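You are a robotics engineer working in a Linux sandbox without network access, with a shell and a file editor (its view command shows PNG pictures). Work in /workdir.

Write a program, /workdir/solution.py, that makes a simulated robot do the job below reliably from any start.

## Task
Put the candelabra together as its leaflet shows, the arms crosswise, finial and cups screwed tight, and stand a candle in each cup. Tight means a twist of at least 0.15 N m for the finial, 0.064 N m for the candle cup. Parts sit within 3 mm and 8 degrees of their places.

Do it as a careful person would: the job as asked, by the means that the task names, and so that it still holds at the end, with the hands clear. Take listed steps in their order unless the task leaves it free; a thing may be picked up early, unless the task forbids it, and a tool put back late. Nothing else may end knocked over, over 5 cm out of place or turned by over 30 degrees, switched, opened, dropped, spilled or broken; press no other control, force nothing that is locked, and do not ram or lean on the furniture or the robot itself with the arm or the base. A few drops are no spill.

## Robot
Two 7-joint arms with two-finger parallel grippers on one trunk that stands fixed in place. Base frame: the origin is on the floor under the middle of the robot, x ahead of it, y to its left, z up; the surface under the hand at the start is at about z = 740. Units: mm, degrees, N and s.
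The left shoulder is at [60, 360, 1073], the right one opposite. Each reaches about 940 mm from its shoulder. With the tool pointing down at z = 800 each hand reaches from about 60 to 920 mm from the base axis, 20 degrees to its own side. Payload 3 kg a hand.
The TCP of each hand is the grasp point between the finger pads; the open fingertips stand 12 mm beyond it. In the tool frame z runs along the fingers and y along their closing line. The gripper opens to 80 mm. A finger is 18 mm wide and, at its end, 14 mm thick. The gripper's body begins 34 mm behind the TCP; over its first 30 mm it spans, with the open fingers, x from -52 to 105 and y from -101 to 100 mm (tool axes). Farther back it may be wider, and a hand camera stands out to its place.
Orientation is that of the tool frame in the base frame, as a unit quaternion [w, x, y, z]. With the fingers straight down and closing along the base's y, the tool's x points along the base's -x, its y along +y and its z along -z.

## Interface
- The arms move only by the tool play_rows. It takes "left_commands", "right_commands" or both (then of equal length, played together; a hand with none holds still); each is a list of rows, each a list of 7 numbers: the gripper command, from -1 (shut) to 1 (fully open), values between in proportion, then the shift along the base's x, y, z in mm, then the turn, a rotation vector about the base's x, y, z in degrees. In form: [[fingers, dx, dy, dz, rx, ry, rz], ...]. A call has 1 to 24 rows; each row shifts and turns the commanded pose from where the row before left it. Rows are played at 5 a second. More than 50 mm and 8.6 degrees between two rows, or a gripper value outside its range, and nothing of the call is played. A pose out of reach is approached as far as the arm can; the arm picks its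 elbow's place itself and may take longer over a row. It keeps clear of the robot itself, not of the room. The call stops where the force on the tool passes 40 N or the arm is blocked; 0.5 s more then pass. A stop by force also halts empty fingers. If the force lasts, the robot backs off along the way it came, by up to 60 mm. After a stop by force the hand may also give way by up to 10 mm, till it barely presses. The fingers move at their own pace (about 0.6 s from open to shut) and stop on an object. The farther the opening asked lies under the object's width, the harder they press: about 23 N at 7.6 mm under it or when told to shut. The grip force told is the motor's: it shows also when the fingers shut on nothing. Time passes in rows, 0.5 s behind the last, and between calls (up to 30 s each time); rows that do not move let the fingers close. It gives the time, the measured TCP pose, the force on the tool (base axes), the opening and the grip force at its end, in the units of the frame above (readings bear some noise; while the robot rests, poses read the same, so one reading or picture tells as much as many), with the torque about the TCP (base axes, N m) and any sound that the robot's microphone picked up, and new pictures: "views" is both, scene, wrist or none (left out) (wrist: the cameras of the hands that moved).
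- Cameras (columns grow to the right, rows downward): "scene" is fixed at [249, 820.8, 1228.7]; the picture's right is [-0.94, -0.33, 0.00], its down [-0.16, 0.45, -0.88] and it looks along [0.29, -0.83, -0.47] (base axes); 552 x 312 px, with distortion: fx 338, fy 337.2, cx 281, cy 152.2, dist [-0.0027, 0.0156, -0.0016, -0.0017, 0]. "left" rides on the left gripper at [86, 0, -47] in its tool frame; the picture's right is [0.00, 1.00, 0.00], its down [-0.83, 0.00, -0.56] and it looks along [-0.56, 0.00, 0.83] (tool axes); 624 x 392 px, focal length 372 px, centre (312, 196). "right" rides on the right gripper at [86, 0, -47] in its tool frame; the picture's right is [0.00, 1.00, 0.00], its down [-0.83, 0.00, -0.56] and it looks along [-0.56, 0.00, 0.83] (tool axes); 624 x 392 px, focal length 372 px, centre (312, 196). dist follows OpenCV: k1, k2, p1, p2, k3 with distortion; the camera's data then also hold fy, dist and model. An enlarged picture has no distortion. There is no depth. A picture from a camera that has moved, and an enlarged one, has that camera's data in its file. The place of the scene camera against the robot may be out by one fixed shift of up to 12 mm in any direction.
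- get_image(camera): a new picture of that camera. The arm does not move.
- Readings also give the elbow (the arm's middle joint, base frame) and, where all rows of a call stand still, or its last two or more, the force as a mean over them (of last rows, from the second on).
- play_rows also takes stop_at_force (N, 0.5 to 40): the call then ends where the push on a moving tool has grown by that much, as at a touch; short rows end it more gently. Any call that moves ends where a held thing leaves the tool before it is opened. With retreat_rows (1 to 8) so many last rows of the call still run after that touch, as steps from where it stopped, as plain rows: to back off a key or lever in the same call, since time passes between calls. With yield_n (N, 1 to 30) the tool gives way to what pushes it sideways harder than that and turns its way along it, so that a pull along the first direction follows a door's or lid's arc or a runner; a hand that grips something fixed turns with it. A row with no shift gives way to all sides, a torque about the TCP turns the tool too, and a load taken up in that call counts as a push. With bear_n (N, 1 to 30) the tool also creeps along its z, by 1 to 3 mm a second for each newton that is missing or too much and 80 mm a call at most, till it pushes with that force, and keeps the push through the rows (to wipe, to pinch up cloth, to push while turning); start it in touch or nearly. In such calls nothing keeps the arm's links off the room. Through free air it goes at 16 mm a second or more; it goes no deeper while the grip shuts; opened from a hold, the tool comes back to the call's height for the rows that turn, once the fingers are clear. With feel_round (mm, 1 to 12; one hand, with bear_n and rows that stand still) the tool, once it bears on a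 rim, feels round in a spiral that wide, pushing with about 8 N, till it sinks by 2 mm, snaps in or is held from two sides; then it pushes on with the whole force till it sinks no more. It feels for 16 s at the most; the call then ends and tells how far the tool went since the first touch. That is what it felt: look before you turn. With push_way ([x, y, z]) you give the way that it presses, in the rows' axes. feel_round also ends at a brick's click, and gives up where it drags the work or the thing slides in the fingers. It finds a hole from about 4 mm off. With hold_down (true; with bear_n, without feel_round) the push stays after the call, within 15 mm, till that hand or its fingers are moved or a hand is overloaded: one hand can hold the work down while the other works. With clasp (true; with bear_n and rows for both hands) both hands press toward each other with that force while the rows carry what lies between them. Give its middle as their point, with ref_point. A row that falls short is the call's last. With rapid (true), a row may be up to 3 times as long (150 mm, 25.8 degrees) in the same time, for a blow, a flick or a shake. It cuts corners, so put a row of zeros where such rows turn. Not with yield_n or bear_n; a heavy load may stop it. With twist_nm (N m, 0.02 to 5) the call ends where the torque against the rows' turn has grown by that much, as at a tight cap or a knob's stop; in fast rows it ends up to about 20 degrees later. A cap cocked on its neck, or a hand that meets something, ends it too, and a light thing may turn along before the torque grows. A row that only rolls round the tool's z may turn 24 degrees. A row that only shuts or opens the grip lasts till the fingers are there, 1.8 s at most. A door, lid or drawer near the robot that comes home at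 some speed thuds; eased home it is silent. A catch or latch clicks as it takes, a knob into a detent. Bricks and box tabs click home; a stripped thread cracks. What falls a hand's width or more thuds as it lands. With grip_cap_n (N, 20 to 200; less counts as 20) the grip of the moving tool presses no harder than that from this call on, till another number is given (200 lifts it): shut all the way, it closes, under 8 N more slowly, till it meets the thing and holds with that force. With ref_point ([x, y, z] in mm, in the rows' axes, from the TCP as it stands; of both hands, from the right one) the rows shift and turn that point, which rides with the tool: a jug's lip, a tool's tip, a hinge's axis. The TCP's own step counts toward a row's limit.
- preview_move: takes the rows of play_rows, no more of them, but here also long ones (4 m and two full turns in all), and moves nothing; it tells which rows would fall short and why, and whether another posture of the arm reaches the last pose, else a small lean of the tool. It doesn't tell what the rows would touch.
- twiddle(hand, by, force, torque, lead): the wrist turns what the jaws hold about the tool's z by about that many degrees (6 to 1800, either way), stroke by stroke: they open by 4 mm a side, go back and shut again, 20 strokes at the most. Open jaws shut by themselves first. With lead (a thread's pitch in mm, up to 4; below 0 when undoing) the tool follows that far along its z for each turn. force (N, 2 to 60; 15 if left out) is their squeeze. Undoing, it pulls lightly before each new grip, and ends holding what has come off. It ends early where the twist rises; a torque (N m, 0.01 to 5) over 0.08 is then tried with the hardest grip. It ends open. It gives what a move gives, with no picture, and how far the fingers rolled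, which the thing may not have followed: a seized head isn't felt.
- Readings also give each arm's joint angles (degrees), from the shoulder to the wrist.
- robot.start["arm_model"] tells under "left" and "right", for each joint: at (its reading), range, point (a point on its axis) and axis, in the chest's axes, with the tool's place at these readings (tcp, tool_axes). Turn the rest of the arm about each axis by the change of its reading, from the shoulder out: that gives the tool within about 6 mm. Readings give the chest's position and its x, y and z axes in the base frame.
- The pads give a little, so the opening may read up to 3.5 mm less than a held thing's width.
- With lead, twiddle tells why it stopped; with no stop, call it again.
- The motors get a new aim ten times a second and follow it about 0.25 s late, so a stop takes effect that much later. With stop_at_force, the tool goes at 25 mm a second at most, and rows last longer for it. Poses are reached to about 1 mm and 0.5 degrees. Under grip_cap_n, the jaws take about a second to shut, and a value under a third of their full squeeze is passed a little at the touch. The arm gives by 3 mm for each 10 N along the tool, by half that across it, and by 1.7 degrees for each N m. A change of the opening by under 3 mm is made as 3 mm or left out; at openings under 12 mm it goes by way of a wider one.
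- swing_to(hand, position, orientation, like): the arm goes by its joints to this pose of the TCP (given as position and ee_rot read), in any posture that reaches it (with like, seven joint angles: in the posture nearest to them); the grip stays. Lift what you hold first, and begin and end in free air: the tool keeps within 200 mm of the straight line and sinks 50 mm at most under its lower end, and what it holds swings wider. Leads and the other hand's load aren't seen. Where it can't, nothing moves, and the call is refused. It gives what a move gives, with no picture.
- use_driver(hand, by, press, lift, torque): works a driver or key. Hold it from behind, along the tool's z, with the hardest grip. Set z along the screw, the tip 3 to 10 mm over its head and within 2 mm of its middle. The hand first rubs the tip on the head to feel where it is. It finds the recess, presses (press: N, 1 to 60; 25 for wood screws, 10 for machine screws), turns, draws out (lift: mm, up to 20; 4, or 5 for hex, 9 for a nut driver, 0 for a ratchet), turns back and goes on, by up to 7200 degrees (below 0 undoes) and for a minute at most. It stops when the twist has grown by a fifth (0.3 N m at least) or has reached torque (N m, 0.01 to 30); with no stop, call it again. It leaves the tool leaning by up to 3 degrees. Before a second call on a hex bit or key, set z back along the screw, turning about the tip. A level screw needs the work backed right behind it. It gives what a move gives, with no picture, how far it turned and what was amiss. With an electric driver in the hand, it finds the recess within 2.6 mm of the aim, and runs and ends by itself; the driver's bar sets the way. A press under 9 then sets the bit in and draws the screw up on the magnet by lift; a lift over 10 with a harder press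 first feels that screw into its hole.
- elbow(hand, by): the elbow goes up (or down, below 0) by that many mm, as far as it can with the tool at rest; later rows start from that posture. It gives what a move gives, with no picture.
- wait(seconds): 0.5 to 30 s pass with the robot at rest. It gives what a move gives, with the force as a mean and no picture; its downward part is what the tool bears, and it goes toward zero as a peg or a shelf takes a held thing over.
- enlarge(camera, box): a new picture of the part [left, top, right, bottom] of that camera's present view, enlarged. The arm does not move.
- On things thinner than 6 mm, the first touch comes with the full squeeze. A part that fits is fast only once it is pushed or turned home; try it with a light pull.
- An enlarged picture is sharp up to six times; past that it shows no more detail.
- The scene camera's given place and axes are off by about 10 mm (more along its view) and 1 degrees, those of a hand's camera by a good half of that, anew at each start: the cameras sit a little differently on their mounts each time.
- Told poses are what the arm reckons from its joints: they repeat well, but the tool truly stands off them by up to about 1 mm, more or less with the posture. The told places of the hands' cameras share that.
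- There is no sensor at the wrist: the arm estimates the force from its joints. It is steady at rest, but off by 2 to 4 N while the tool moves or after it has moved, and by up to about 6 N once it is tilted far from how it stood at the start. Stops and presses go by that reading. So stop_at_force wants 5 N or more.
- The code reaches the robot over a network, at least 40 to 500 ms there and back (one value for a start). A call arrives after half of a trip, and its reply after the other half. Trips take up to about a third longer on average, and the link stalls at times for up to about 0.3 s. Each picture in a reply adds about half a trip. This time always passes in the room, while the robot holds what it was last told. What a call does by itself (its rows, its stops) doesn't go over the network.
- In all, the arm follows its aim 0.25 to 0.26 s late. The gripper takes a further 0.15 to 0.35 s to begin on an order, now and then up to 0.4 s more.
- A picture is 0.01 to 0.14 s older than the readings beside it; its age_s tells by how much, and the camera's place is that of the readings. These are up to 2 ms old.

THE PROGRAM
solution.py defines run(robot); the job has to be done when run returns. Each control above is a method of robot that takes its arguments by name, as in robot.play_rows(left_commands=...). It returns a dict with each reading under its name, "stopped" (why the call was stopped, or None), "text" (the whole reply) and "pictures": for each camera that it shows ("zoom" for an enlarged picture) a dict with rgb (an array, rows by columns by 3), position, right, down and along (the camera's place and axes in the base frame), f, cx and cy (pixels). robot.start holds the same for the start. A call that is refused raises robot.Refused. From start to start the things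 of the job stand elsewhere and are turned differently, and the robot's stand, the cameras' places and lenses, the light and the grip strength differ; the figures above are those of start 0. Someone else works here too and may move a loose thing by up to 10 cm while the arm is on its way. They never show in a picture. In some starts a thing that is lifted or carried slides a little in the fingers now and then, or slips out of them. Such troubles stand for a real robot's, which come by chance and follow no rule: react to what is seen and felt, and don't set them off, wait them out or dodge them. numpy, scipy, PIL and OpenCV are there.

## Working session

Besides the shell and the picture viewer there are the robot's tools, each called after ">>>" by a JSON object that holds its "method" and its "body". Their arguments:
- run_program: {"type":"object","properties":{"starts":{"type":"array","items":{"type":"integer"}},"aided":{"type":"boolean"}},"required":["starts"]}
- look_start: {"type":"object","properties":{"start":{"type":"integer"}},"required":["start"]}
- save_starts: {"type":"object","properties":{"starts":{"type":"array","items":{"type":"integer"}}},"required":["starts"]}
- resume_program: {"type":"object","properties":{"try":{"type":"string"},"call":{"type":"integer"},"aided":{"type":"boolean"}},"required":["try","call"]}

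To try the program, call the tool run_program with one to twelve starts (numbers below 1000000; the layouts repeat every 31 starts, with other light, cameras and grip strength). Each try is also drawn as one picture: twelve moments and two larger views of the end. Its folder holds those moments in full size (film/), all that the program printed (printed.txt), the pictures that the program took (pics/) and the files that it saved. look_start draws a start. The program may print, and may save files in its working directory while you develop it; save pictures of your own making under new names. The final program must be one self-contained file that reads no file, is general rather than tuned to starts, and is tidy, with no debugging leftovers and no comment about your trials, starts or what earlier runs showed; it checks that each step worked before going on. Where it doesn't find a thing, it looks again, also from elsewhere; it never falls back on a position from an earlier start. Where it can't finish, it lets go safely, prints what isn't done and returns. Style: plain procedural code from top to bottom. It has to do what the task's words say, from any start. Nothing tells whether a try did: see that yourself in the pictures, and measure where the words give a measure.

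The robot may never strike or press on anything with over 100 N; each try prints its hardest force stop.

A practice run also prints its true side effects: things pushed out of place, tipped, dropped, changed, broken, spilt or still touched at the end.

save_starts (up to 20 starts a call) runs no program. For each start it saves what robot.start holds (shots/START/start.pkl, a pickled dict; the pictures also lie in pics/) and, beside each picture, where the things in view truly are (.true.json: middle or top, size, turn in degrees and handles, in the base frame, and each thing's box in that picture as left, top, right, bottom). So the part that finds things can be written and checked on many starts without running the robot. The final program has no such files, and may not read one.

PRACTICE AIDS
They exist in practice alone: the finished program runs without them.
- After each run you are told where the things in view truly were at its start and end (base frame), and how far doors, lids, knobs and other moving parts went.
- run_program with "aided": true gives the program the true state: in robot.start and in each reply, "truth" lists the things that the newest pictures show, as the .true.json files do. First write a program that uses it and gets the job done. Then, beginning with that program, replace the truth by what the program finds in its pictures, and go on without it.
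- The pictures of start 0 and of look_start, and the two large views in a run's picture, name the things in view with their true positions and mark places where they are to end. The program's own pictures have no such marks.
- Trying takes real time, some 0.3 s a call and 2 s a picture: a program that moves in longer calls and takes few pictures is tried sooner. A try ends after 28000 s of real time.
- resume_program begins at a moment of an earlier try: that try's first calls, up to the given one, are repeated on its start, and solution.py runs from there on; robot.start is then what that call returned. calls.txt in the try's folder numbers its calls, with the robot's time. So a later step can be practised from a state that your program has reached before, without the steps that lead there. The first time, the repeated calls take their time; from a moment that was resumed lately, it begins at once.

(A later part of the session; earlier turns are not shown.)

```bash
cd /workdir; cat src/a_head.py src/b_shapes.py src/c_fit.py
```

```text
"""Assembles the candelabra: bell cover, long arm, bead, short arm, collar, finial, cups, candles.

Units are mm and degrees. A pose is a 4 x 4 matrix. A thing's own frame has its origin in the
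middle of its underside and z along its axis; an arm runs along its own x.
"""
import cv2
import numpy as np
from scipy import ndimage
from scipy.optimize import least_squares
from scipy.spatial.transform import Rotation

TABLE = 740.0
UP = np.array([0.0, 0.0, 1.0])
HANDS = ("left", "right")

state = {}


# ---------------------------------------------------------------- poses

def turn(vector):
    """The rotation matrix of a rotation vector in degrees."""
    return cv2.Rodrigues(np.radians(np.asarray(vector, float)))[0]


def turn_vector(rotation):
    return np.degrees(Rotation.from_matrix(rotation).as_rotvec())


def make_pose(position, rotation=np.eye(3)):
    pose = np.eye(4)
    pose[:3, :3] = rotation
    pose[:3, 3] = position
    return pose


def inverse(pose):
    return make_pose(-pose[:3, :3].T @ pose[:3, 3], pose[:3, :3].T)


def apply(pose, points):
    return np.asarray(points, float) @ pose[:3, :3].T + pose[:3, 3]


def shifted(pose, step):
    return make_pose(pose[:3, 3] + step, pose[:3, :3])


def wrap(angle, period=360.0):
    return (angle + period / 2) % period - period / 2


def heading(vector):
    return np.degrees(np.arctan2(vector[1], vector[0]))


def way(angle):
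    return np.array([np.cos(np.radians(angle)), np.sin(np.radians(angle)), 0.0])


def angle_between(a, b):
    return np.degrees(np.arccos(np.clip(np.dot(a, b), -1, 1)))


def tool_axes(yaw, pitch=0.0, roll=0.0):
    """Fingers down, the camera looking toward yaw; pitch lifts the fingers that way."""
    return turn([0, 0, yaw]) @ turn([0, -pitch, 0]) @ turn([roll, 0, 0]) @ np.diag([-1.0, 1.0, -1.0])


def tool_yaw(pose):
    return heading(pose[:3, 1]) - 90.0


# ---------------------------------------------------------------- shapes
# A shape is a list of convex pieces, each a set of corner points.

def ring(radius, z, count=40, x=0.0):
    a = (np.arange(count) + 0.5) * 2 * np.pi / count
    return np.stack([x + radius * np.cos(a), radius * np.sin(a), np.full(count, float(z))], 1)


def lathe(*profiles, count=40, x=0.0):
    """Turned pieces, each from a convex list of (radius, height)."""
    return [np.vstack([ring(r, z, count, x) for r, z in profile]) for profile in profiles]


def block(xs, ys, zs):
    return np.array([[x, y, z] for x in xs for y in ys for z in zs], float)


def arm_shape(span, tube):
    """A hub, and on each side a tube along the points (x, z) and a dish with its stud."""
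    pieces = lathe([(14.5, 0), (14.5, 13.2), (13.7, 14)])
    around = ring(4.7, 0, 16)
    for side in (-1, 1):
        pieces += lathe([(9.0, 0), (9.0, 12)], [(22.0, 12), (22.0, DISH_TOP)],
                        [(2.9, DISH_TOP), (2.9, 21), (2.0, 22)], x=side * span)
        hoops = [around[:, [2, 0, 1]] + [side * x, 0, z] for x, z in tube]
        pieces += [np.vstack(pair) for pair in zip(hoops, hoops[1:])]
    return pieces


SPAN = {"long arm": 100.0, "short arm": 64.0}
DISH_TOP = 14.0
SHAPE = {
    "foot": lathe([(64, 0), (64, 16), (60, 20)], count=72),
    "post": lathe([(7.07, 20), (7.07, 127), (5.7, 128)], count=4) + lathe([(2.9, 128), (2.9, 143.8), (2.0, 145)], count=24),
    "bell cover": lathe([(27.6, 0), (27.6, 3), (22.4, 10), (15.5, 17)], [(15.5, 17), (12.5, 25)],
                        [(12.5, 25), (13.6, 36)]),
    "long arm": arm_shape(100, [(12, 7), (26, 9), (44, 17.5), (52, 19), (62, 17.3), (84, 8.2), (94, 7)]),
    "bead": lathe([(10.7, 0), (15.3, 5), (18.1, 11), (18.9, 18), (18.1, 25), (15.3, 31), (10.7, 36)]),
    "short arm": arm_shape(64, [(12, 7), (58, 7)]),
    "collar": lathe([(11.8, 0), (15.4, 3.3), (15.4, 9), (11.8, 12.2)]),
    "finial": lathe([(12.2, 0), (12.2, 3.5), (8.7, 9.4)], [(8.7, 9.4), (8.7, 16.4)],
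                    [(9.6, 16.4), (13.5, 22.8), (13.5, 35.6), (0.1, 49.3)]),
    "cup": lathe([(12.2, 0), (12.2, 11)], [(17, 11), (20, 13.7), (21.4, 18), (21.7, 37.5), (21.1, 39)]),
    "candle": lathe([(18, 0), (18, 43)]),
    "leaflet": [np.vstack([block((0, 190), (-210, 210), (0, 5)), block((125,), (-210, 210), (262,))])],
}
CORNERS = {kind: np.vstack(pieces) for kind, pieces in SHAPE.items()}
HEIGHT = {kind: corners[:, 2].max() for kind, corners in CORNERS.items()}
RADIUS = {kind: np.hypot(corners[:, 0], corners[:, 1]).max() for kind, corners in CORNERS.items()}
MATERIAL = {"foot": "dark", "bead": "dark", "candle": "wax", "leaflet": "wax"}
COUNT = {"foot": 1, "bell cover": 1, "long arm": 1, "bead": 1, "short arm": 1, "collar": 1, "finial": 1,
         "cup": 4, "candle": 4}
BORE = 7.8

# The tilts at which a part can rest, and the lean from which it falls upright by itself.
TILTS = {"bell cover": (0, 113), "bead": (0, 90), "collar": (0, 90), "finial": (0, 90), "cup": (0, 57, 90, 180),
         "candle": (0, 90, 180)}
SAFE_LEAN = {"bell cover": 30, "bead": 9, "collar": 40}


def finger_shape(opening, margin):
    inner = opening / 2 - 3 - margin
    return [np.vstack([block((-9 - margin, 9 + margin), (side * inner, side * (opening / 2 + thick + margin)), (z,))
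                       for thick, z in ((14, 10.5 + margin), (26, -34))]) for side in (-1, 1)]


def middle(kind, pose):
    return apply(pose, [0, 0, HEIGHT[kind] / 2])


def tilt(pose):
    return angle_between(pose[:3, 2], UP)


def grounded(kind, pose):
    """The pose raised or lowered till the thing touches the table."""
    return shifted(pose, UP * (TABLE - apply(pose, CORNERS["foot" if kind == "post" else kind])[:, 2].min()))


def resting(kind, spot, yaw=0.0, lean=0.0):
    """The pose on the table with the middle over spot, the axis leaning toward yaw."""
    rotation = turn([0, 0, yaw]) @ turn([0, lean, 0])
    return grounded(kind, make_pose([*spot[:2], TABLE] - rotation[:, 2] * HEIGHT[kind] / 2, rotation))


def settled(kind, pose):
    """The pose in which a thing comes to rest when it is let go near the table."""
    lean = min(TILTS.get(kind, (0,)), key=lambda lean: abs(lean - tilt(pose)))
    return resting(kind, middle(kind, pose), heading(pose[:3, 2] if 0 < lean < 180 else pose[:3, 0]), lean)

# ---------------------------------------------------------------- fitting shapes to pictures

def camera_pose(view):
    return view["tool"] @ state["mount"][view["hand"]]


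def project(view, camera, points):
    local = apply(inverse(camera), points)
    return view["f"] * local[..., :2] / np.maximum(local[..., 2:], 1.0) + view["centre"]


def ground_point(view, pixel, z):
    """Where the rays through pixels meet the height z."""
    camera = camera_pose(view)
    rays = (np.asarray(pixel, float) - view["centre"]) / view["f"] @ camera[:3, :2].T + camera[:3, 2]
    return camera[:3, 3] + rays * (z - camera[2, 3]) / np.minimum(rays[..., 2:], -1e-3)


def draw(view, pieces, pose, mask=None):
    """Paints the silhouette of a shape into a mask of the picture's size."""
    if mask is None:
        mask = np.zeros(view["rgb"].shape[:2], np.uint8)
    camera = inverse(pose) @ camera_pose(view)
    for piece in pieces:
        if np.min((piece - camera[:3, 3]) @ camera[:3, 2]) > 8:
            hull = cv2.convexHull(np.rint(project(view, camera, piece) * 16).astype(np.int32))
            cv2.fillConvexPoly(mask, hull, 1, shift=4)
    return mask


def outline(view, camera, pieces, count):
    """About count points on a shape's silhouette, with their outward normals in the picture.

    The camera's pose and the points are in the shape's own frame.
    """
    starts, ends, hulls = [], [], []
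    for piece in pieces:
        if np.min((piece - camera[:3, 3]) @ camera[:3, 2]) > 8:
            flat = project(view, camera, piece)
            order = cv2.convexHull(flat.astype(np.float32), returnPoints=False)[:, 0]
            starts.append(piece[order])
            ends.append(piece[np.roll(order, -1)])
            hulls.append(flat[order])
    if not hulls:
        return np.zeros((0, 3)), np.zeros((0, 2))
    starts, ends = np.vstack(starts), np.vstack(ends)
    sides = project(view, camera, ends) - project(view, camera, starts)
    lengths = np.linalg.norm(sides, axis=1) + 1e-9
    run = np.cumsum(lengths)
    spacing = max(1.0, run[-1] / count)
    marks = np.arange(spacing / 2, run[-1], spacing)
    side = np.searchsorted(run, marks)
    share = 1 - (run[side] - marks) / lengths[side]
    points = starts[side] + (ends[side] - starts[side]) * share[:, None]
    normals = sides[side][:, ::-1] * [1, -1] / lengths[side, None]
    beyond = project(view, camera, points) + 0.6 * normals
    free = np.ones(len(points), bool)
    for hull in hulls if len(hulls) > 1 else ():
        outward = (np.roll(hull, -1, 0) - hull)[:, ::-1] * [1, -1]
        free &= (beyond @ outward.T - np.sum(hull * outward, 1)).max(1) > 0
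    return points[free], normals[free]


def sample(image, pixels):
    pixels = pixels.astype(np.float32)
    return cv2.remap(image, pixels[..., 0], pixels[..., 1], cv2.INTER_LINEAR, borderMode=cv2.BORDER_REPLICATE)


def find_edges(view, material, pixels, normals, reach):
    """Along each normal: how far off the best edge of that material lies, and how clear it is."""
    step = max(0.5, reach / 14)
    half = int(round(max(1.0, step) / step))
    side = 2 * half
    span = int(np.ceil(reach / step))
    offsets = np.arange(-span - side - 1, span + side + 2) * step
    line = pixels[:, None] + offsets[None, :, None] * normals[:, None]
    across = 0.8 * normals[:, None, ::-1] * [1, -1]
    colour = (sample(view["rgb"], line - across) + sample(view["rgb"], line + across)) / 2
    middle = np.arange(side, len(offsets) - side)
    inner, outer = colour[:, middle - side], colour[:, middle + side]
    contrast = np.log((inner.sum(2) + 25) / (outer.sum(2) + 25))
    if material == "brass":
        signal, clear = colour @ [1, 0, -1], (brassiness(inner) - brassiness(outer)) / 0.2
    elif material == "dark":
        signal, clear = -colour.sum(2), -contrast / 0.3
    else:
        signal, clear = colour.sum(2), contrast / 0.2
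    slope = signal[:, middle - half] - signal[:, middle + half]
    if material == "shaded":
        slope, clear = np.abs(slope), np.abs(clear) * 1.6
    clear = np.clip(clear, 0, 1)
    response = slope * clear * np.exp(-0.5 * (offsets[middle] / reach) ** 2)
    peak = (slope[:, 1:-1] >= slope[:, :-2]) & (slope[:, 1:-1] >= slope[:, 2:])
    best = np.argmax(response[:, 1:-1] * peak, 1) + 1
    row = np.arange(len(best))
    a, b, c = slope[row, best - 1], slope[row, best], slope[row, best + 1]
    fine = np.clip(0.5 * (a - c) / np.minimum(a - 2 * b + c, -1e-6), -0.5, 0.5)
    return offsets[middle[best]] + fine * step, clear[row, best] * peak[row, best - 1]


def brassiness(colour):
    return (colour[..., 0] - colour[..., 2]) / (colour[..., 0] + colour[..., 2] + 12.0)


def match_outline(view, camera, pieces, material, reach):
    """Outline points of a shape with normals, the pixels where its edges were found, and weights."""
    points, normals = outline(view, camera, pieces, min(70 + 40 * len(pieces), 600))
    pixels = project(view, camera, points)
    height, width = view["hidden"].shape
    shown = np.all((pixels > 2) & (pixels < [width - 3, height - 3]), 1)
    column, row = np.rint(pixels[shown]).astype(int).T
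    shown[shown] = view["hidden"][row, column] == 0
    points, normals, pixels = points[shown], normals[shown], pixels[shown]
    zoom = np.maximum(0.45 * view["f"] / np.linalg.norm(points - camera[:3, 3], axis=1), 1.0)
    offsets, weights = np.zeros(0), np.zeros(0)
    if len(points):
        offsets, weights = find_edges(view, material, pixels, normals * zoom[:, None], reach)
    return {"points": points, "normals": normals, "found": pixels + (offsets * zoom)[:, None] * normals,
            "weights": weights, "zoom": zoom, "shown": shown}


def match_edges(view, kind, pose, reach, extra=()):
    """Matches a thing's outline. Close by, in the hand's shadow, wax and bead may be lighter or darker than the table.

    The bead is nearly a ball, so its black bore is matched too.
    """
    camera = inverse(pose) @ camera_pose(view)
    shaded = kind in ("candle", "bead") and np.linalg.norm(camera[:3, 3]) < 230
    match = match_outline(view, camera, [*SHAPE[kind], *extra], "shaded" if shaded else MATERIAL.get(kind, "brass"), reach)
    face = HEIGHT[kind] * (camera[2, 3] > 0)
    if kind == "bead" and not 0 < camera[2, 3] < face and 3 * abs(camera[2, 3] - face) > np.hypot(*camera[:2, 3]):
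        bore = match_outline(view, camera, [ring(BORE, face)], "dark", reach)
        match = {name: np.concatenate([match[name], bore[name]]) for name in match}
    return dict(match, shown=match["shown"].mean() if len(match["shown"]) else 0.0)


def misfit(view, camera, pose, match):
    pixels = project(view, inverse(pose) @ camera, match["points"])
    return np.sum((pixels - match["found"]) * match["normals"], 1) / match["zoom"]


def nudged(pose, change, pivot):
    """The pose shifted by change[:3] and turned by change[3:] about a point of its own."""
    rotation = turn(change[3:]) @ pose[:3, :3]
    return make_pose(apply(pose, pivot) + change[:3] - rotation @ pivot, rotation)


def robust_solve(residuals, weights, slack, offset, scale):
    """The change that best removes the residuals, outliers aside; offset + change is held to slack."""
    free = np.flatnonzero(slack > 0)
    base = residuals(np.zeros(len(slack)))
    slopes = np.stack([(residuals(0.01 * np.eye(len(slack))[i]) - base) / 0.01 for i in free], 1)
    step = np.zeros(len(free))
    for _ in range(6):
        trust = weights / (1 + ((base + slopes @ step) / scale) ** 2) ** 2
        normal = slopes.T @ (slopes * trust[:, None]) + np.diag(slack[free] ** -2.0)
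        step = -np.linalg.solve(normal, slopes.T @ (trust * base) + offset[free] / slack[free] ** 2)
    change = np.zeros(len(slack))
    change[free] = step
    return change


def narrowing(reach):
    return [reach * 0.6 ** i for i in range(9) if reach * 0.6 ** i > 2.0] + [2.0, 2.0]


def fit(views, kind, pose, slack, reach=6.0, extra=()):
    """Fits a thing's pose, with the extra pieces that it carries, to the edges in the views.

    slack tells how far it may shift along and turn about the base's x, y and z; 0 is not at all,
    and None for z keeps it on the table. Returns the pose, the share of its visible outline that
    lies on edges, and the largest share that one view shows.
    """
    on_table = slack[2] is None
    slack, total = np.array([value or 0.0 for value in slack]), np.zeros(6)
    cameras = [camera_pose(view) for view in views]

    def moved(change):
        result = nudged(pose, change, UP * HEIGHT[kind] / 2)
        return grounded(kind, result) if on_table else result

    def residuals(change):
        result = moved(change)
        return np.concatenate([misfit(v, c, result, m) for v, c, m in zip(views, cameras, matches)])

    for width in narrowing(reach):
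        matches = [match_edges(view, kind, pose, width, extra) for view in views]
        weights = np.concatenate([match["weights"] for match in matches])
        shown = max(match["shown"] for match in matches)
        if weights.sum() < 8:
            return pose, 0.0, shown
        change = robust_solve(residuals, weights, slack, total, 0.6 * width)
        errors = residuals(change)
        pose, total = moved(change), total + change
    return pose, float(np.mean((np.abs(errors) < 1.2) & (weights > 0.4))), shown


def table_slack(kind, pose):
    """How a thing that rests on the table can be off."""
    lying = 45 < tilt(pose) < 150
    return [30, 30, None, 0, 0, 20 * (lying or kind in SPAN or kind in ("post", "leaflet"))]


def masked(view, *subjects):
    """The view with the fingers marked as hidden, and all known things that cover or look like the subjects."""
    hidden = draw(view, finger_shape(view["opening"], state["doubt"]), view["tool"])
    held = state["held"].get(view["hand"])

    def place(thing):
        return view["tool"] @ thing["grip"] if thing is held else thing["pose"]

    def distance(thing):
        return np.linalg.norm(middle(thing["kind"], place(thing)) - camera_pose(view)[:3, 3])

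    for thing in state["things"]:
        backdrop = (subjects and MATERIAL.get(subjects[0]["kind"]) != MATERIAL.get(thing["kind"])
                    and (thing["kind"] in ("foot", "leaflet") or distance(thing) > distance(subjects[0])))
        if not backdrop and not among(thing, subjects):
            draw(view, SHAPE[thing["kind"]], place(thing), hidden)
    return dict(view, hidden=cv2.dilate(hidden, np.ones((5, 5), np.uint8)))


def among(thing, things):
    return any(thing is other for other in things)


def in_sight(view, kind, pose):
    pixels = project(view, camera_pose(view), apply(pose, CORNERS[kind][::7]))
    return np.mean(np.all((pixels > 0) & (pixels < view["rgb"].shape[1::-1]), 1)) > 0.3


def calibrate(views, things, reach, shift=8.0, swivel=0.6):
    """Adjusts how the cameras sit on the hands together with the places of the things."""
    pairs = [(masked(view, thing), i) for view in views for i, thing in enumerate(things)
             if in_sight(view, thing["kind"], thing["pose"])]
    slack = np.concatenate([([shift] * 3 + [swivel] * 3) * 2]
                           + [[value or 0 for value in table_slack(t["kind"], t["pose"])] for t in things])
    total = np.zeros(len(slack))

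    def adjusted(change):
        change = change.reshape(-1, 6)
        mounts = {hand: nudged(state["mount"][hand], step, np.zeros(3)) for hand, step in zip(HANDS, change)}
        return mounts, [nudged(t["pose"], step, np.zeros(3)) if step.any() else t["pose"] for t, step in zip(things, change[2:])]

    def residuals(change):
        mounts, poses = adjusted(change)
        return np.concatenate([misfit(view, view["tool"] @ mounts[view["hand"]], poses[i], match)
                               for (view, i), match in zip(pairs, matches)])

    for width in narrowing(reach):
        matches = [match_edges(view, things[i]["kind"], things[i]["pose"], width) for view, i in pairs]
        change = robust_solve(residuals, np.concatenate([match["weights"] for match in matches]), slack, total, 0.6 * width)
        state["mount"], poses = adjusted(change)
        total += change
        for thing, pose in zip(things, poses):
            thing["pose"] = pose
```

```bash
cd /workdir; cat src/d_arm.py src/e_find.py
```

```text
# ---------------------------------------------------------------- moving the arms

SHOULDER = {"left": np.array([60.0, 360.0, 1073.0]), "right": np.array([60.0, -360.0, 1073.0])}
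SIDE = {"left": 1.0, "right": -1.0}
WRIST_MIDDLE = {"left": -45.0, "right": 45.0}
WRIST_RANGE = 162.0
UPPER_ARM, FOREARM = 326.6, 392.8
NEAREST, FARTHEST = 262.0, 715.5
PARK = {hand: make_pose([440, 420 * SIDE[hand], 1070], tool_axes(-90 * SIDE[hand])) for hand in HANDS}
OTHER = {"left": "right", "right": "left"}


class Setback(Exception):
    """A step went wrong in a way that calls for a new look and a new plan."""


def note(reply):
    state["reply"] = reply
    return reply


def reading(hand, name):
    return state["reply"][f"{hand}_{name}"]


def measured(hand):
    w, x, y, z = reading(hand, "ee_rot")
    return make_pose(reading(hand, "position"), Rotation.from_quat([x, y, z, w]).as_matrix())


def unit(vectors):
    return vectors / np.maximum(np.linalg.norm(vectors, axis=-1, keepdims=True), 1e-9)


def dot(a, b):
    return np.sum(a * b, -1, keepdims=True)


def posture(hand, poses):
    """The elbow-up posture for each tool pose.

    Returns the reach used, the last joint's angle, the elbow, the ways along the forearm and from
    the wrist to the tool's axis, and how far the wrist is bent down and sideways.
    """
    along = poses[:, :3, 2]
    flange = poses[:, :3, 3] - 207 * along
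    radial = unit((flange - SHOULDER[hand]) * [1, 1, 0])
    outward = radial + UP * dot(along, radial)
    for _ in range(6):
        offset = unit(outward - along * dot(outward, along))
        wrist = flange - 88 * offset
        reach = np.linalg.norm(wrist - SHOULDER[hand], axis=1)
        line = (wrist - SHOULDER[hand]) / reach[:, None]
        above = unit(UP - line * line[:, 2:])
        bend = np.arccos(np.clip((reach ** 2 + FOREARM ** 2 - UPPER_ARM ** 2) / (2 * reach * FOREARM), -1, 1))[:, None]
        dip = bend + np.radians(12.1)
        lead, over = line * np.cos(dip) - above * np.sin(dip), line * np.sin(dip) + above * np.cos(dip)
        down = -dot(along, over)
        outward = lead * np.where(down < 0, -1, 1) + 0.1 * over * dot(lead, along)
    last = np.degrees(np.arctan2(-dot(offset, poses[:, :3, 1]), -dot(offset, poses[:, :3, 0])))[:, 0]
    elbow = wrist - FOREARM * (line * np.cos(bend) - above * np.sin(bend))
    return {"reach": reach, "last": wrap(last - WRIST_MIDDLE[hand]), "elbow": elbow, "lead": lead, "offset": offset,
            "down": down[:, 0], "sideways": np.abs(dot(along, np.cross(line, above)))[:, 0]}


def strain(hand, poses):
    """For each tool pose: 0 if it is easy for the arm, rising to 1 where it is out of reach."""
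    arm = posture(hand, poses)
    apart = np.linalg.norm(poses[:, :2, 3] - PARK[OTHER[hand]][:2, 3], axis=1)
    limits = [(arm["reach"] - FARTHEST) / 50, (NEAREST - arm["reach"]) / 40, (np.abs(arm["last"]) - WRIST_RANGE) / 20,
              (-0.35 - arm["down"]) / 0.4, np.minimum(0.2 - arm["down"], arm["sideways"] - 0.15) / 0.15,
              (-250 - SIDE[hand] * poses[:, 1, 3]) / 40, (220 - apart) / 30,
              (state["table"]["right"] + 165 - arm["elbow"][:, 1]) / 25, (arm["elbow"][:, 1] - 520) / 25]
    return np.maximum(np.max(limits, 0) + 1, 0)


def tool_angles(hand, pose):
    """Yaw, pitch and roll of a tool pose, the yaw on the side that the last joint allows."""
    yaw, pitch, roll = Rotation.from_matrix(pose[:3, :3] @ np.diag([-1.0, 1.0, -1.0])).as_euler("ZYX", degrees=True)
    about = heading(pose[:3, 3] - SHOULDER[hand]) + WRIST_MIDDLE[hand] + posture(hand, pose[None])["last"][0]
    return np.array([about + wrap(yaw - about), -pitch, roll])


def between(hand, start, goal, mm=30.0, degrees=7.5):
    """Evenly spaced poses from start (left out) to goal."""
    first, last = tool_angles(hand, start), tool_angles(hand, goal)
    size = max(np.linalg.norm(goal[:3, 3] - start[:3, 3]) / mm, np.abs(last - first).sum() / degrees)
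    return [make_pose(start[:3, 3] + (goal[:3, 3] - start[:3, 3]) * share, tool_axes(*first + (last - first) * share))
            for share in np.linspace(0, 1, int(np.ceil(size - 1e-6)) + 1)[1:]]


def backed(pose, distance):
    """The tool pose drawn back along the fingers."""
    return shifted(pose, -distance * pose[:3, 2])


def play(hand, poses, **options):
    """Moves the tool through the poses. Returns why it was stopped, or None."""
    fingers = state["opening"][hand] / 40 - 1
    for first in range(0, len(poses), 24):
        part = poses[first:first + 24]
        rows = [[float(v) for v in (fingers, *(b[:3, 3] - a[:3, 3]), *turn_vector(b[:3, :3] @ a[:3, :3].T))]
                for a, b in zip([state["aim"][hand]] + part, part)]
        reply = note(state["robot"].play_rows(**{f"{hand}_commands": rows}, **options))
        stopped = reply["stopped"] or ("out of reach" if "out of reach" in reply["text"] else None)
        state["aim"][hand] = measured(hand) if stopped else part[-1]
        if hand in state["held"] and ("left the tool" in reply["text"] or reading(hand, "grip_width") < 4):
            raise Setback(f"the {state['held'][hand]['kind']} slipped out of the fingers")
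        if stopped:
            return stopped
    return None


def joint_pose(hand, joints):
    """The tool's pose at these joint angles."""
    model, pose = state["model"][hand], make_pose(state["reply"]["chest position"])
    for axis, point, change in zip(model["axis"], model["point"], np.subtract(joints, model["at"])):
        rotation = turn(np.multiply(axis, change))
        pose = pose @ make_pose(point - rotation @ point, rotation)
    return pose @ make_pose(model["tcp"], np.transpose(model["tool_axes"]))


def raise_elbow(hand):
    """Brings back an elbow that has wandered sideways, in steps that barely move the tool."""
    pose = state["aim"][hand]
    x, y, z, w = Rotation.from_matrix(pose[:3, :3]).as_quat()
    lowest, highest = np.transpose(state["model"][hand]["range"])

    def error(angles, third):
        gap = inverse(pose) @ joint_pose(hand, angles)
        return [*gap[:3, 3], *4 * turn_vector(gap[:3, :3]), angles[2] - third]

    for _ in range(3):
        joints = np.array(reading(hand, "joint angles"))
        for share in (0.0, 0.5, 0.75) if abs(joints[2]) > 8 else ():
            goal = least_squares(error, joints, args=(share * joints[2],)).x
            if np.linalg.norm(error((joints + goal) / 2, 0)[:6]) < 5 and np.all((lowest + 4 < goal) & (goal < highest - 4)):
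                break
        else:
            return
        try:
            reply = note(state["robot"].swing_to(hand=hand, position=pose[:3, 3].tolist(), orientation=[w, x, y, z], like=goal.tolist()))
        except state["robot"].Refused:
            return
        trace("elbow", joints[2], reading(hand, "joint angles")[2], np.abs(reading(hand, "joint angles") - goal).max())
        if reply["stopped"]:
            state["aim"][hand] = measured(hand)
            raise Setback(reply["stopped"])
        if abs(reading(hand, "joint angles")[2] - joints[2]) < 2:
            return


def follow(hand, path):
    """Moves the tool along a path through free air. Any swing or turn sends the elbow wandering, so it goes in legs."""
    poses = [state["aim"][hand]] + path
    swings = np.abs(np.diff([heading(pose[:3, 3] - SHOULDER[hand]) for pose in poses]))
    turns = np.abs(np.diff([tool_angles(hand, pose) for pose in poses], axis=0)) @ [0.3, 0.6, 0.6]
    swept = np.cumsum(swings + turns)
    legs = int(np.ceil(swept[-1] / 25 + 1e-6))
    ends = [int(np.searchsorted(swept, swept[-1] * leg / legs)) + 1 for leg in range(1, legs)] + [len(path)]
    for first, last in zip([0] + ends, ends):
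        stopped = play(hand, path[first:last] + path[last - 1:last])
        if stopped:
            raise Setback(stopped)
        raise_elbow(hand)


def glide(hand, goal, mm=25.0):
    """Moves the tool straight to a goal nearby."""
    stopped = play(hand, (between(hand, state["aim"][hand], goal, mm) or [goal]) + [goal])
    if stopped:
        raise Setback(stopped)


def sweep(hand, goal):
    """Moves the tool straight to the goal, high above the table."""
    follow(hand, between(hand, state["aim"][hand], goal, 40) or [goal])


def settle(hand, goal):
    """Brings the tool to the goal nearby and takes out what the arm falls short."""
    glide(hand, goal, 10)
    for _ in range(2):
        error = goal[:3, 3] - measured(hand)[:3, 3]
        if 0.25 < np.linalg.norm(error) < 4:
            play(hand, [shifted(state["aim"][hand], error)] * 2)


def feel(hand, step, mm=3.0, force=7.0):
    """Shifts the tool slowly by step, stopping at a touch. Returns how much of the way is left."""
    start = measured(hand)[:3, 3]
    goal = shifted(state["aim"][hand], step)
    play(hand, between(hand, state["aim"][hand], goal, mm) + [goal], stop_at_force=force)
    return np.dot(start + step - measured(hand)[:3, 3], unit(step))


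def set_fingers(hand, opening):
    state["opening"][hand] = opening
    play(hand, [state["aim"][hand]])
    return reading(hand, "grip_width")


def make_view(hand, picture):
    """A hand camera's picture. Its pose is reckoned from the tool's, as that is what the arm is steered by."""
    rgb = np.asarray(picture["rgb"], np.float32)
    if hand not in state["mount"]:
        axes = Rotation.from_matrix(np.transpose([picture["right"], picture["down"], picture["along"]])).as_matrix()
        state["mount"][hand] = inverse(measured(hand)) @ make_pose(picture["position"], axes)
        state["gain"][hand] = 100 / np.median(rgb[:280].reshape(-1, 3), 0)
    return {"hand": hand, "rgb": rgb * state["gain"][hand], "tool": measured(hand), "opening": reading(hand, "grip_width"),
            "f": picture["f"], "centre": np.array([picture["cx"], picture["cy"]]) - 0.5}


def look(hand):
    note(state["robot"].wait(seconds=0.5))
    return make_view(hand, state["robot"].get_image(camera=hand)["pictures"][hand])


# ---------------------------------------------------------------- finding things

LEAST_SUPPORT = {"brass": 0.55, "dark": 0.45, "wax": 0.38}


def from_above(view, image, xs, ys, z):
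    """An image laid onto the plane at height z, rows along x; NaN where that is not shown."""
    grid = np.stack([*np.meshgrid(xs, ys, indexing="ij"), np.full((len(xs), len(ys)), z)], -1)
    pixels = project(view, camera_pose(view), grid)
    shown = np.all((pixels > 0) & (pixels < np.subtract(image.shape[1::-1], 1)), -1)
    flat = sample(image, pixels)
    flat[~shown | (sample(view["hidden"], pixels) > 0)] = np.nan
    return flat


def find_room(views):
    """Notes the table's edges, where it meets the bluer wall and floor, and the leaflet."""
    xs, ys = np.arange(200.0, 1100.0, 4), np.arange(-800.0, 800.0, 4)
    views = [masked(view) for view in views]
    layers = np.ma.masked_invalid([from_above(view, view["rgb"], xs, ys, TABLE) for view in views])
    top = np.ma.median(layers, axis=0)
    light = np.ma.log(top.mean(2) + 5)
    plain = (np.ma.where((brassiness(top) > -0.06) & (light > 3.4), 1.0, -1.0)).filled(0)
    across = np.cumsum(plain[(xs > 400) & (xs < 740)].sum(0))
    along = np.cumsum(plain[:, np.abs(ys) < 350].sum(1)[xs < 500][::-1])
    state["table"] = {"right": ys[np.argmin(across)], "left": ys[np.argmax(across)],
                      "front": xs[xs < 500][::-1][np.argmax(along)]}
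    white = (light > np.ma.median(light) + 0.25).filled(False).astype(float)
    band = ndimage.uniform_filter(white, (6, 105))
    rise = (np.roll(band, -3, 0) - np.roll(band, 3, 0)) * (np.abs(ys) < 300)
    row, column = np.unravel_index(np.argmax(rise[10:-10]), rise[10:-10].shape)
    if rise[row + 10, column] > 0.4:
        pose = make_pose([xs[row + 10], ys[column], TABLE])
        state["things"].append({"kind": "leaflet", "fixed": True,
                                "pose": fit(views, "leaflet", pose, table_slack("leaflet", pose), 12)[0]})


def on_table(spot, margin=0.0):
    table = state["table"]
    for thing in state["things"]:
        if thing["kind"] == "leaflet":
            depth, across, _ = apply(inverse(thing["pose"]), [*spot[:2], TABLE])
            if depth > -margin - 10 and abs(across) < 220 + margin:
                return False
    return table["front"] + margin < spot[0] < 1050 - margin and table["right"] + margin < spot[1] < table["left"] - margin


def rests(kind, yaw, upset):
    """The ways a thing may rest, as (yaw, lean); all but the finial stand upright unless upset."""
    leans = TILTS.get(kind, (0,)) if upset or kind == "finial" else (0,)
    return [(yaw + step, lean) for lean in leans for step in (range(0, 360, 45) if 0 < lean < 180 else (0,))]


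def brass_guesses(view, kinds, upset):
    """For each patch of brass, the kinds and poses whose silhouettes cover it best."""
    shown = view["hidden"] == 0
    smooth = cv2.GaussianBlur(view["rgb"], (0, 0), 0.8)
    brass = brassiness(smooth) > np.where(smooth[..., 0] > 190, 0.13, 0.24)
    labels, _ = ndimage.label(ndimage.binary_fill_holes(cv2.morphologyEx(brass.astype(np.uint8), cv2.MORPH_CLOSE, np.ones((3, 3)))) & shown)
    guesses = []
    for label in np.flatnonzero(np.bincount(labels.ravel())[1:] > 90) + 1:
        patch = labels == label
        spots = ground_point(view, np.argwhere(patch)[:, ::-1], TABLE + 14)[:, :2]
        centre = spots.mean(0)
        if not on_table(centre, -20):
            continue
        spread, axes = np.linalg.eigh(np.cov(spots.T))
        tried = []
        for kind in kinds:
            if (kind in SPAN) != (spread[1] > 36 ** 2):
                continue
            for yaw, lean in rests(kind, heading(axes[:, 1]), upset):
                pose = resting(kind, centre, yaw, lean)
                for _ in range(2):
                    cover = (draw(view, SHAPE[kind], pose) > 0) & shown
                    overlap = np.count_nonzero(cover & patch) / np.count_nonzero(cover | patch)
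                    if overlap < 0.2:
                        break
                    pose = shifted(pose, [*centre - ground_point(view, np.argwhere(cover)[:, ::-1], TABLE + 14)[:, :2].mean(0), 0])
                tried.append((overlap, kind, pose))
        tried.sort(key=lambda entry: -entry[0])
        guesses += [(kind, pose) for overlap, kind, pose in tried[:3] if overlap > max(0.5, tried[0][0] - 0.08)]
    return guesses


def blob_contrast(flat, radius):
    """How much higher a map is within a radius of each place than round it."""
    known, flat = np.isfinite(flat).astype(np.float32), np.nan_to_num(flat)
    weights = [cv2.GaussianBlur(known, (0, 0), share * radius) for share in (0.55, 1.2)]
    inner, outer = (cv2.GaussianBlur(flat, (0, 0), share * radius) / (weight + 1e-4) for share, weight in zip((0.55, 1.2), weights))
    return (inner - outer) * (weights[0] > 0.4)


def rim_contrast(flat, radius):
    """How much of a circle round each place runs along an edge where the map falls outward."""
    slopes = np.nan_to_num(np.gradient(ndimage.uniform_filter(np.nan_to_num(flat), 2) + 0 * flat))
    slopes /= np.hypot(*slopes) + 0.04
    offsets = np.mgrid[-radius - 4:radius + 5, -radius - 4:radius + 5]
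    distance = np.hypot(*offsets) + 1e-6
    band = np.exp(-0.5 * (distance - radius) ** 2)
    return -sum(cv2.filter2D(slope, -1, offset / distance * band / band.sum()) for slope, offset in zip(slopes, offsets))


def plain_guesses(view, kind, upset):
    """Places that are lighter (for wax) or darker than their surroundings at the thing's size."""
    step = 3.0
    xs, ys = np.arange(240.0, 1040.0, step), np.arange(-720.0, 640.0, step)
    light = np.log(view["rgb"].mean(2) + 8) * (1 if kind == "candle" else -1)
    light[brassiness(view["rgb"]) > 0.24] = np.nan
    flat = from_above(view, light, xs, ys, TABLE + {"foot": 12, "bead": 20, "candle": 40}[kind])
    contrast = rim_contrast(flat, round(RADIUS[kind] / step)) if kind == "foot" else blob_contrast(flat, RADIUS[kind] / step)
    peaks = np.argwhere((contrast > 0.05) & (contrast == ndimage.maximum_filter(contrast, int(1.6 * RADIUS[kind] / step))))
    spots = [(xs[i], ys[j]) for i, j in sorted(peaks, key=lambda peak: -contrast[tuple(peak)]) if on_table((xs[i], ys[j]))]
    return [(kind, resting(kind, spot, yaw, lean)) for spot in spots[:COUNT[kind] + 4]
            for yaw, lean in rests(kind, 0, upset) if yaw < 180 and lean < 180]


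def same_place(kind, pose, other_kind, other_pose):
    limit = 30 if kind in SPAN or other_kind in SPAN else 0.75 * (RADIUS[kind] + RADIUS[other_kind])
    return np.linalg.norm((middle(kind, pose) - middle(other_kind, other_pose))[:2]) < limit


def same_rest(kind, pose, other, mm):
    return np.linalg.norm(middle(kind, pose) - middle(kind, other)) < mm and angle_between(pose[:3, 2], other[:3, 2]) < 25


def agreement(views, kind, pose, reach):
    """How well the views, each fitted by itself, bear a thing out; also the best of those fits."""
    fits = [fit([view], kind, pose, table_slack(kind, pose), reach) for view in views if in_sight(view, kind, pose)]
    votes = [shown * (support - LEAST_SUPPORT[MATERIAL.get(kind, "brass")]) for _, support, shown in fits]
    return (sum(votes), fits[np.argmax(votes)][0]) if fits else (0.0, pose)


def search(views, wanted, upset, least=0.1):
    """Looks for things that are not known yet; wanted tells how many of each kind. Returns those found."""
    views = [masked(view) for view in views]
    sightings = []
    for view in views:
        guesses = brass_guesses(view, [kind for kind in wanted if kind not in MATERIAL], upset)
        guesses += [guess for kind in wanted if kind in MATERIAL for guess in plain_guesses(view, kind, upset)]
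        for kind, pose in guesses:
            pose, support, shown = fit([view], kind, pose, table_slack(kind, pose), 14 if kind == "foot" else 9)
            if support > LEAST_SUPPORT[MATERIAL.get(kind, "brass")] and shown > 0.4 and on_table(middle(kind, pose), -10):
                sightings.append((support * shown, kind, pose))
    candidates = []
    for _, kind, pose in sorted(sightings, key=lambda entry: -entry[0]):
        if not any(other == kind and same_rest(kind, pose, at, min(1.5 * RADIUS[kind], 30)) for _, at, other in candidates):
            candidates.append((*agreement(views, kind, pose, 3 + state["doubt"]), kind))
    found = []
    candidates = [(score * (0.6 if kind in MATERIAL and tilt(pose) > 20 else 1), pose, kind) for score, pose, kind in candidates
                  if not any(other == kind and same_rest(kind, pose, at, 10) for other, at in state["mirages"])]
    for score, pose, kind in sorted(candidates, key=lambda entry: -entry[0]):
        taken = any(same_place(kind, pose, thing["kind"], thing["pose"]) for thing in found + state["things"]
                    if thing["kind"] != "leaflet")
        if score > least and not taken and sum(thing["kind"] == kind for thing in found) < wanted[kind]:
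            found.append({"kind": kind, "pose": pose, "fixed": False, "score": score})
    return found
```

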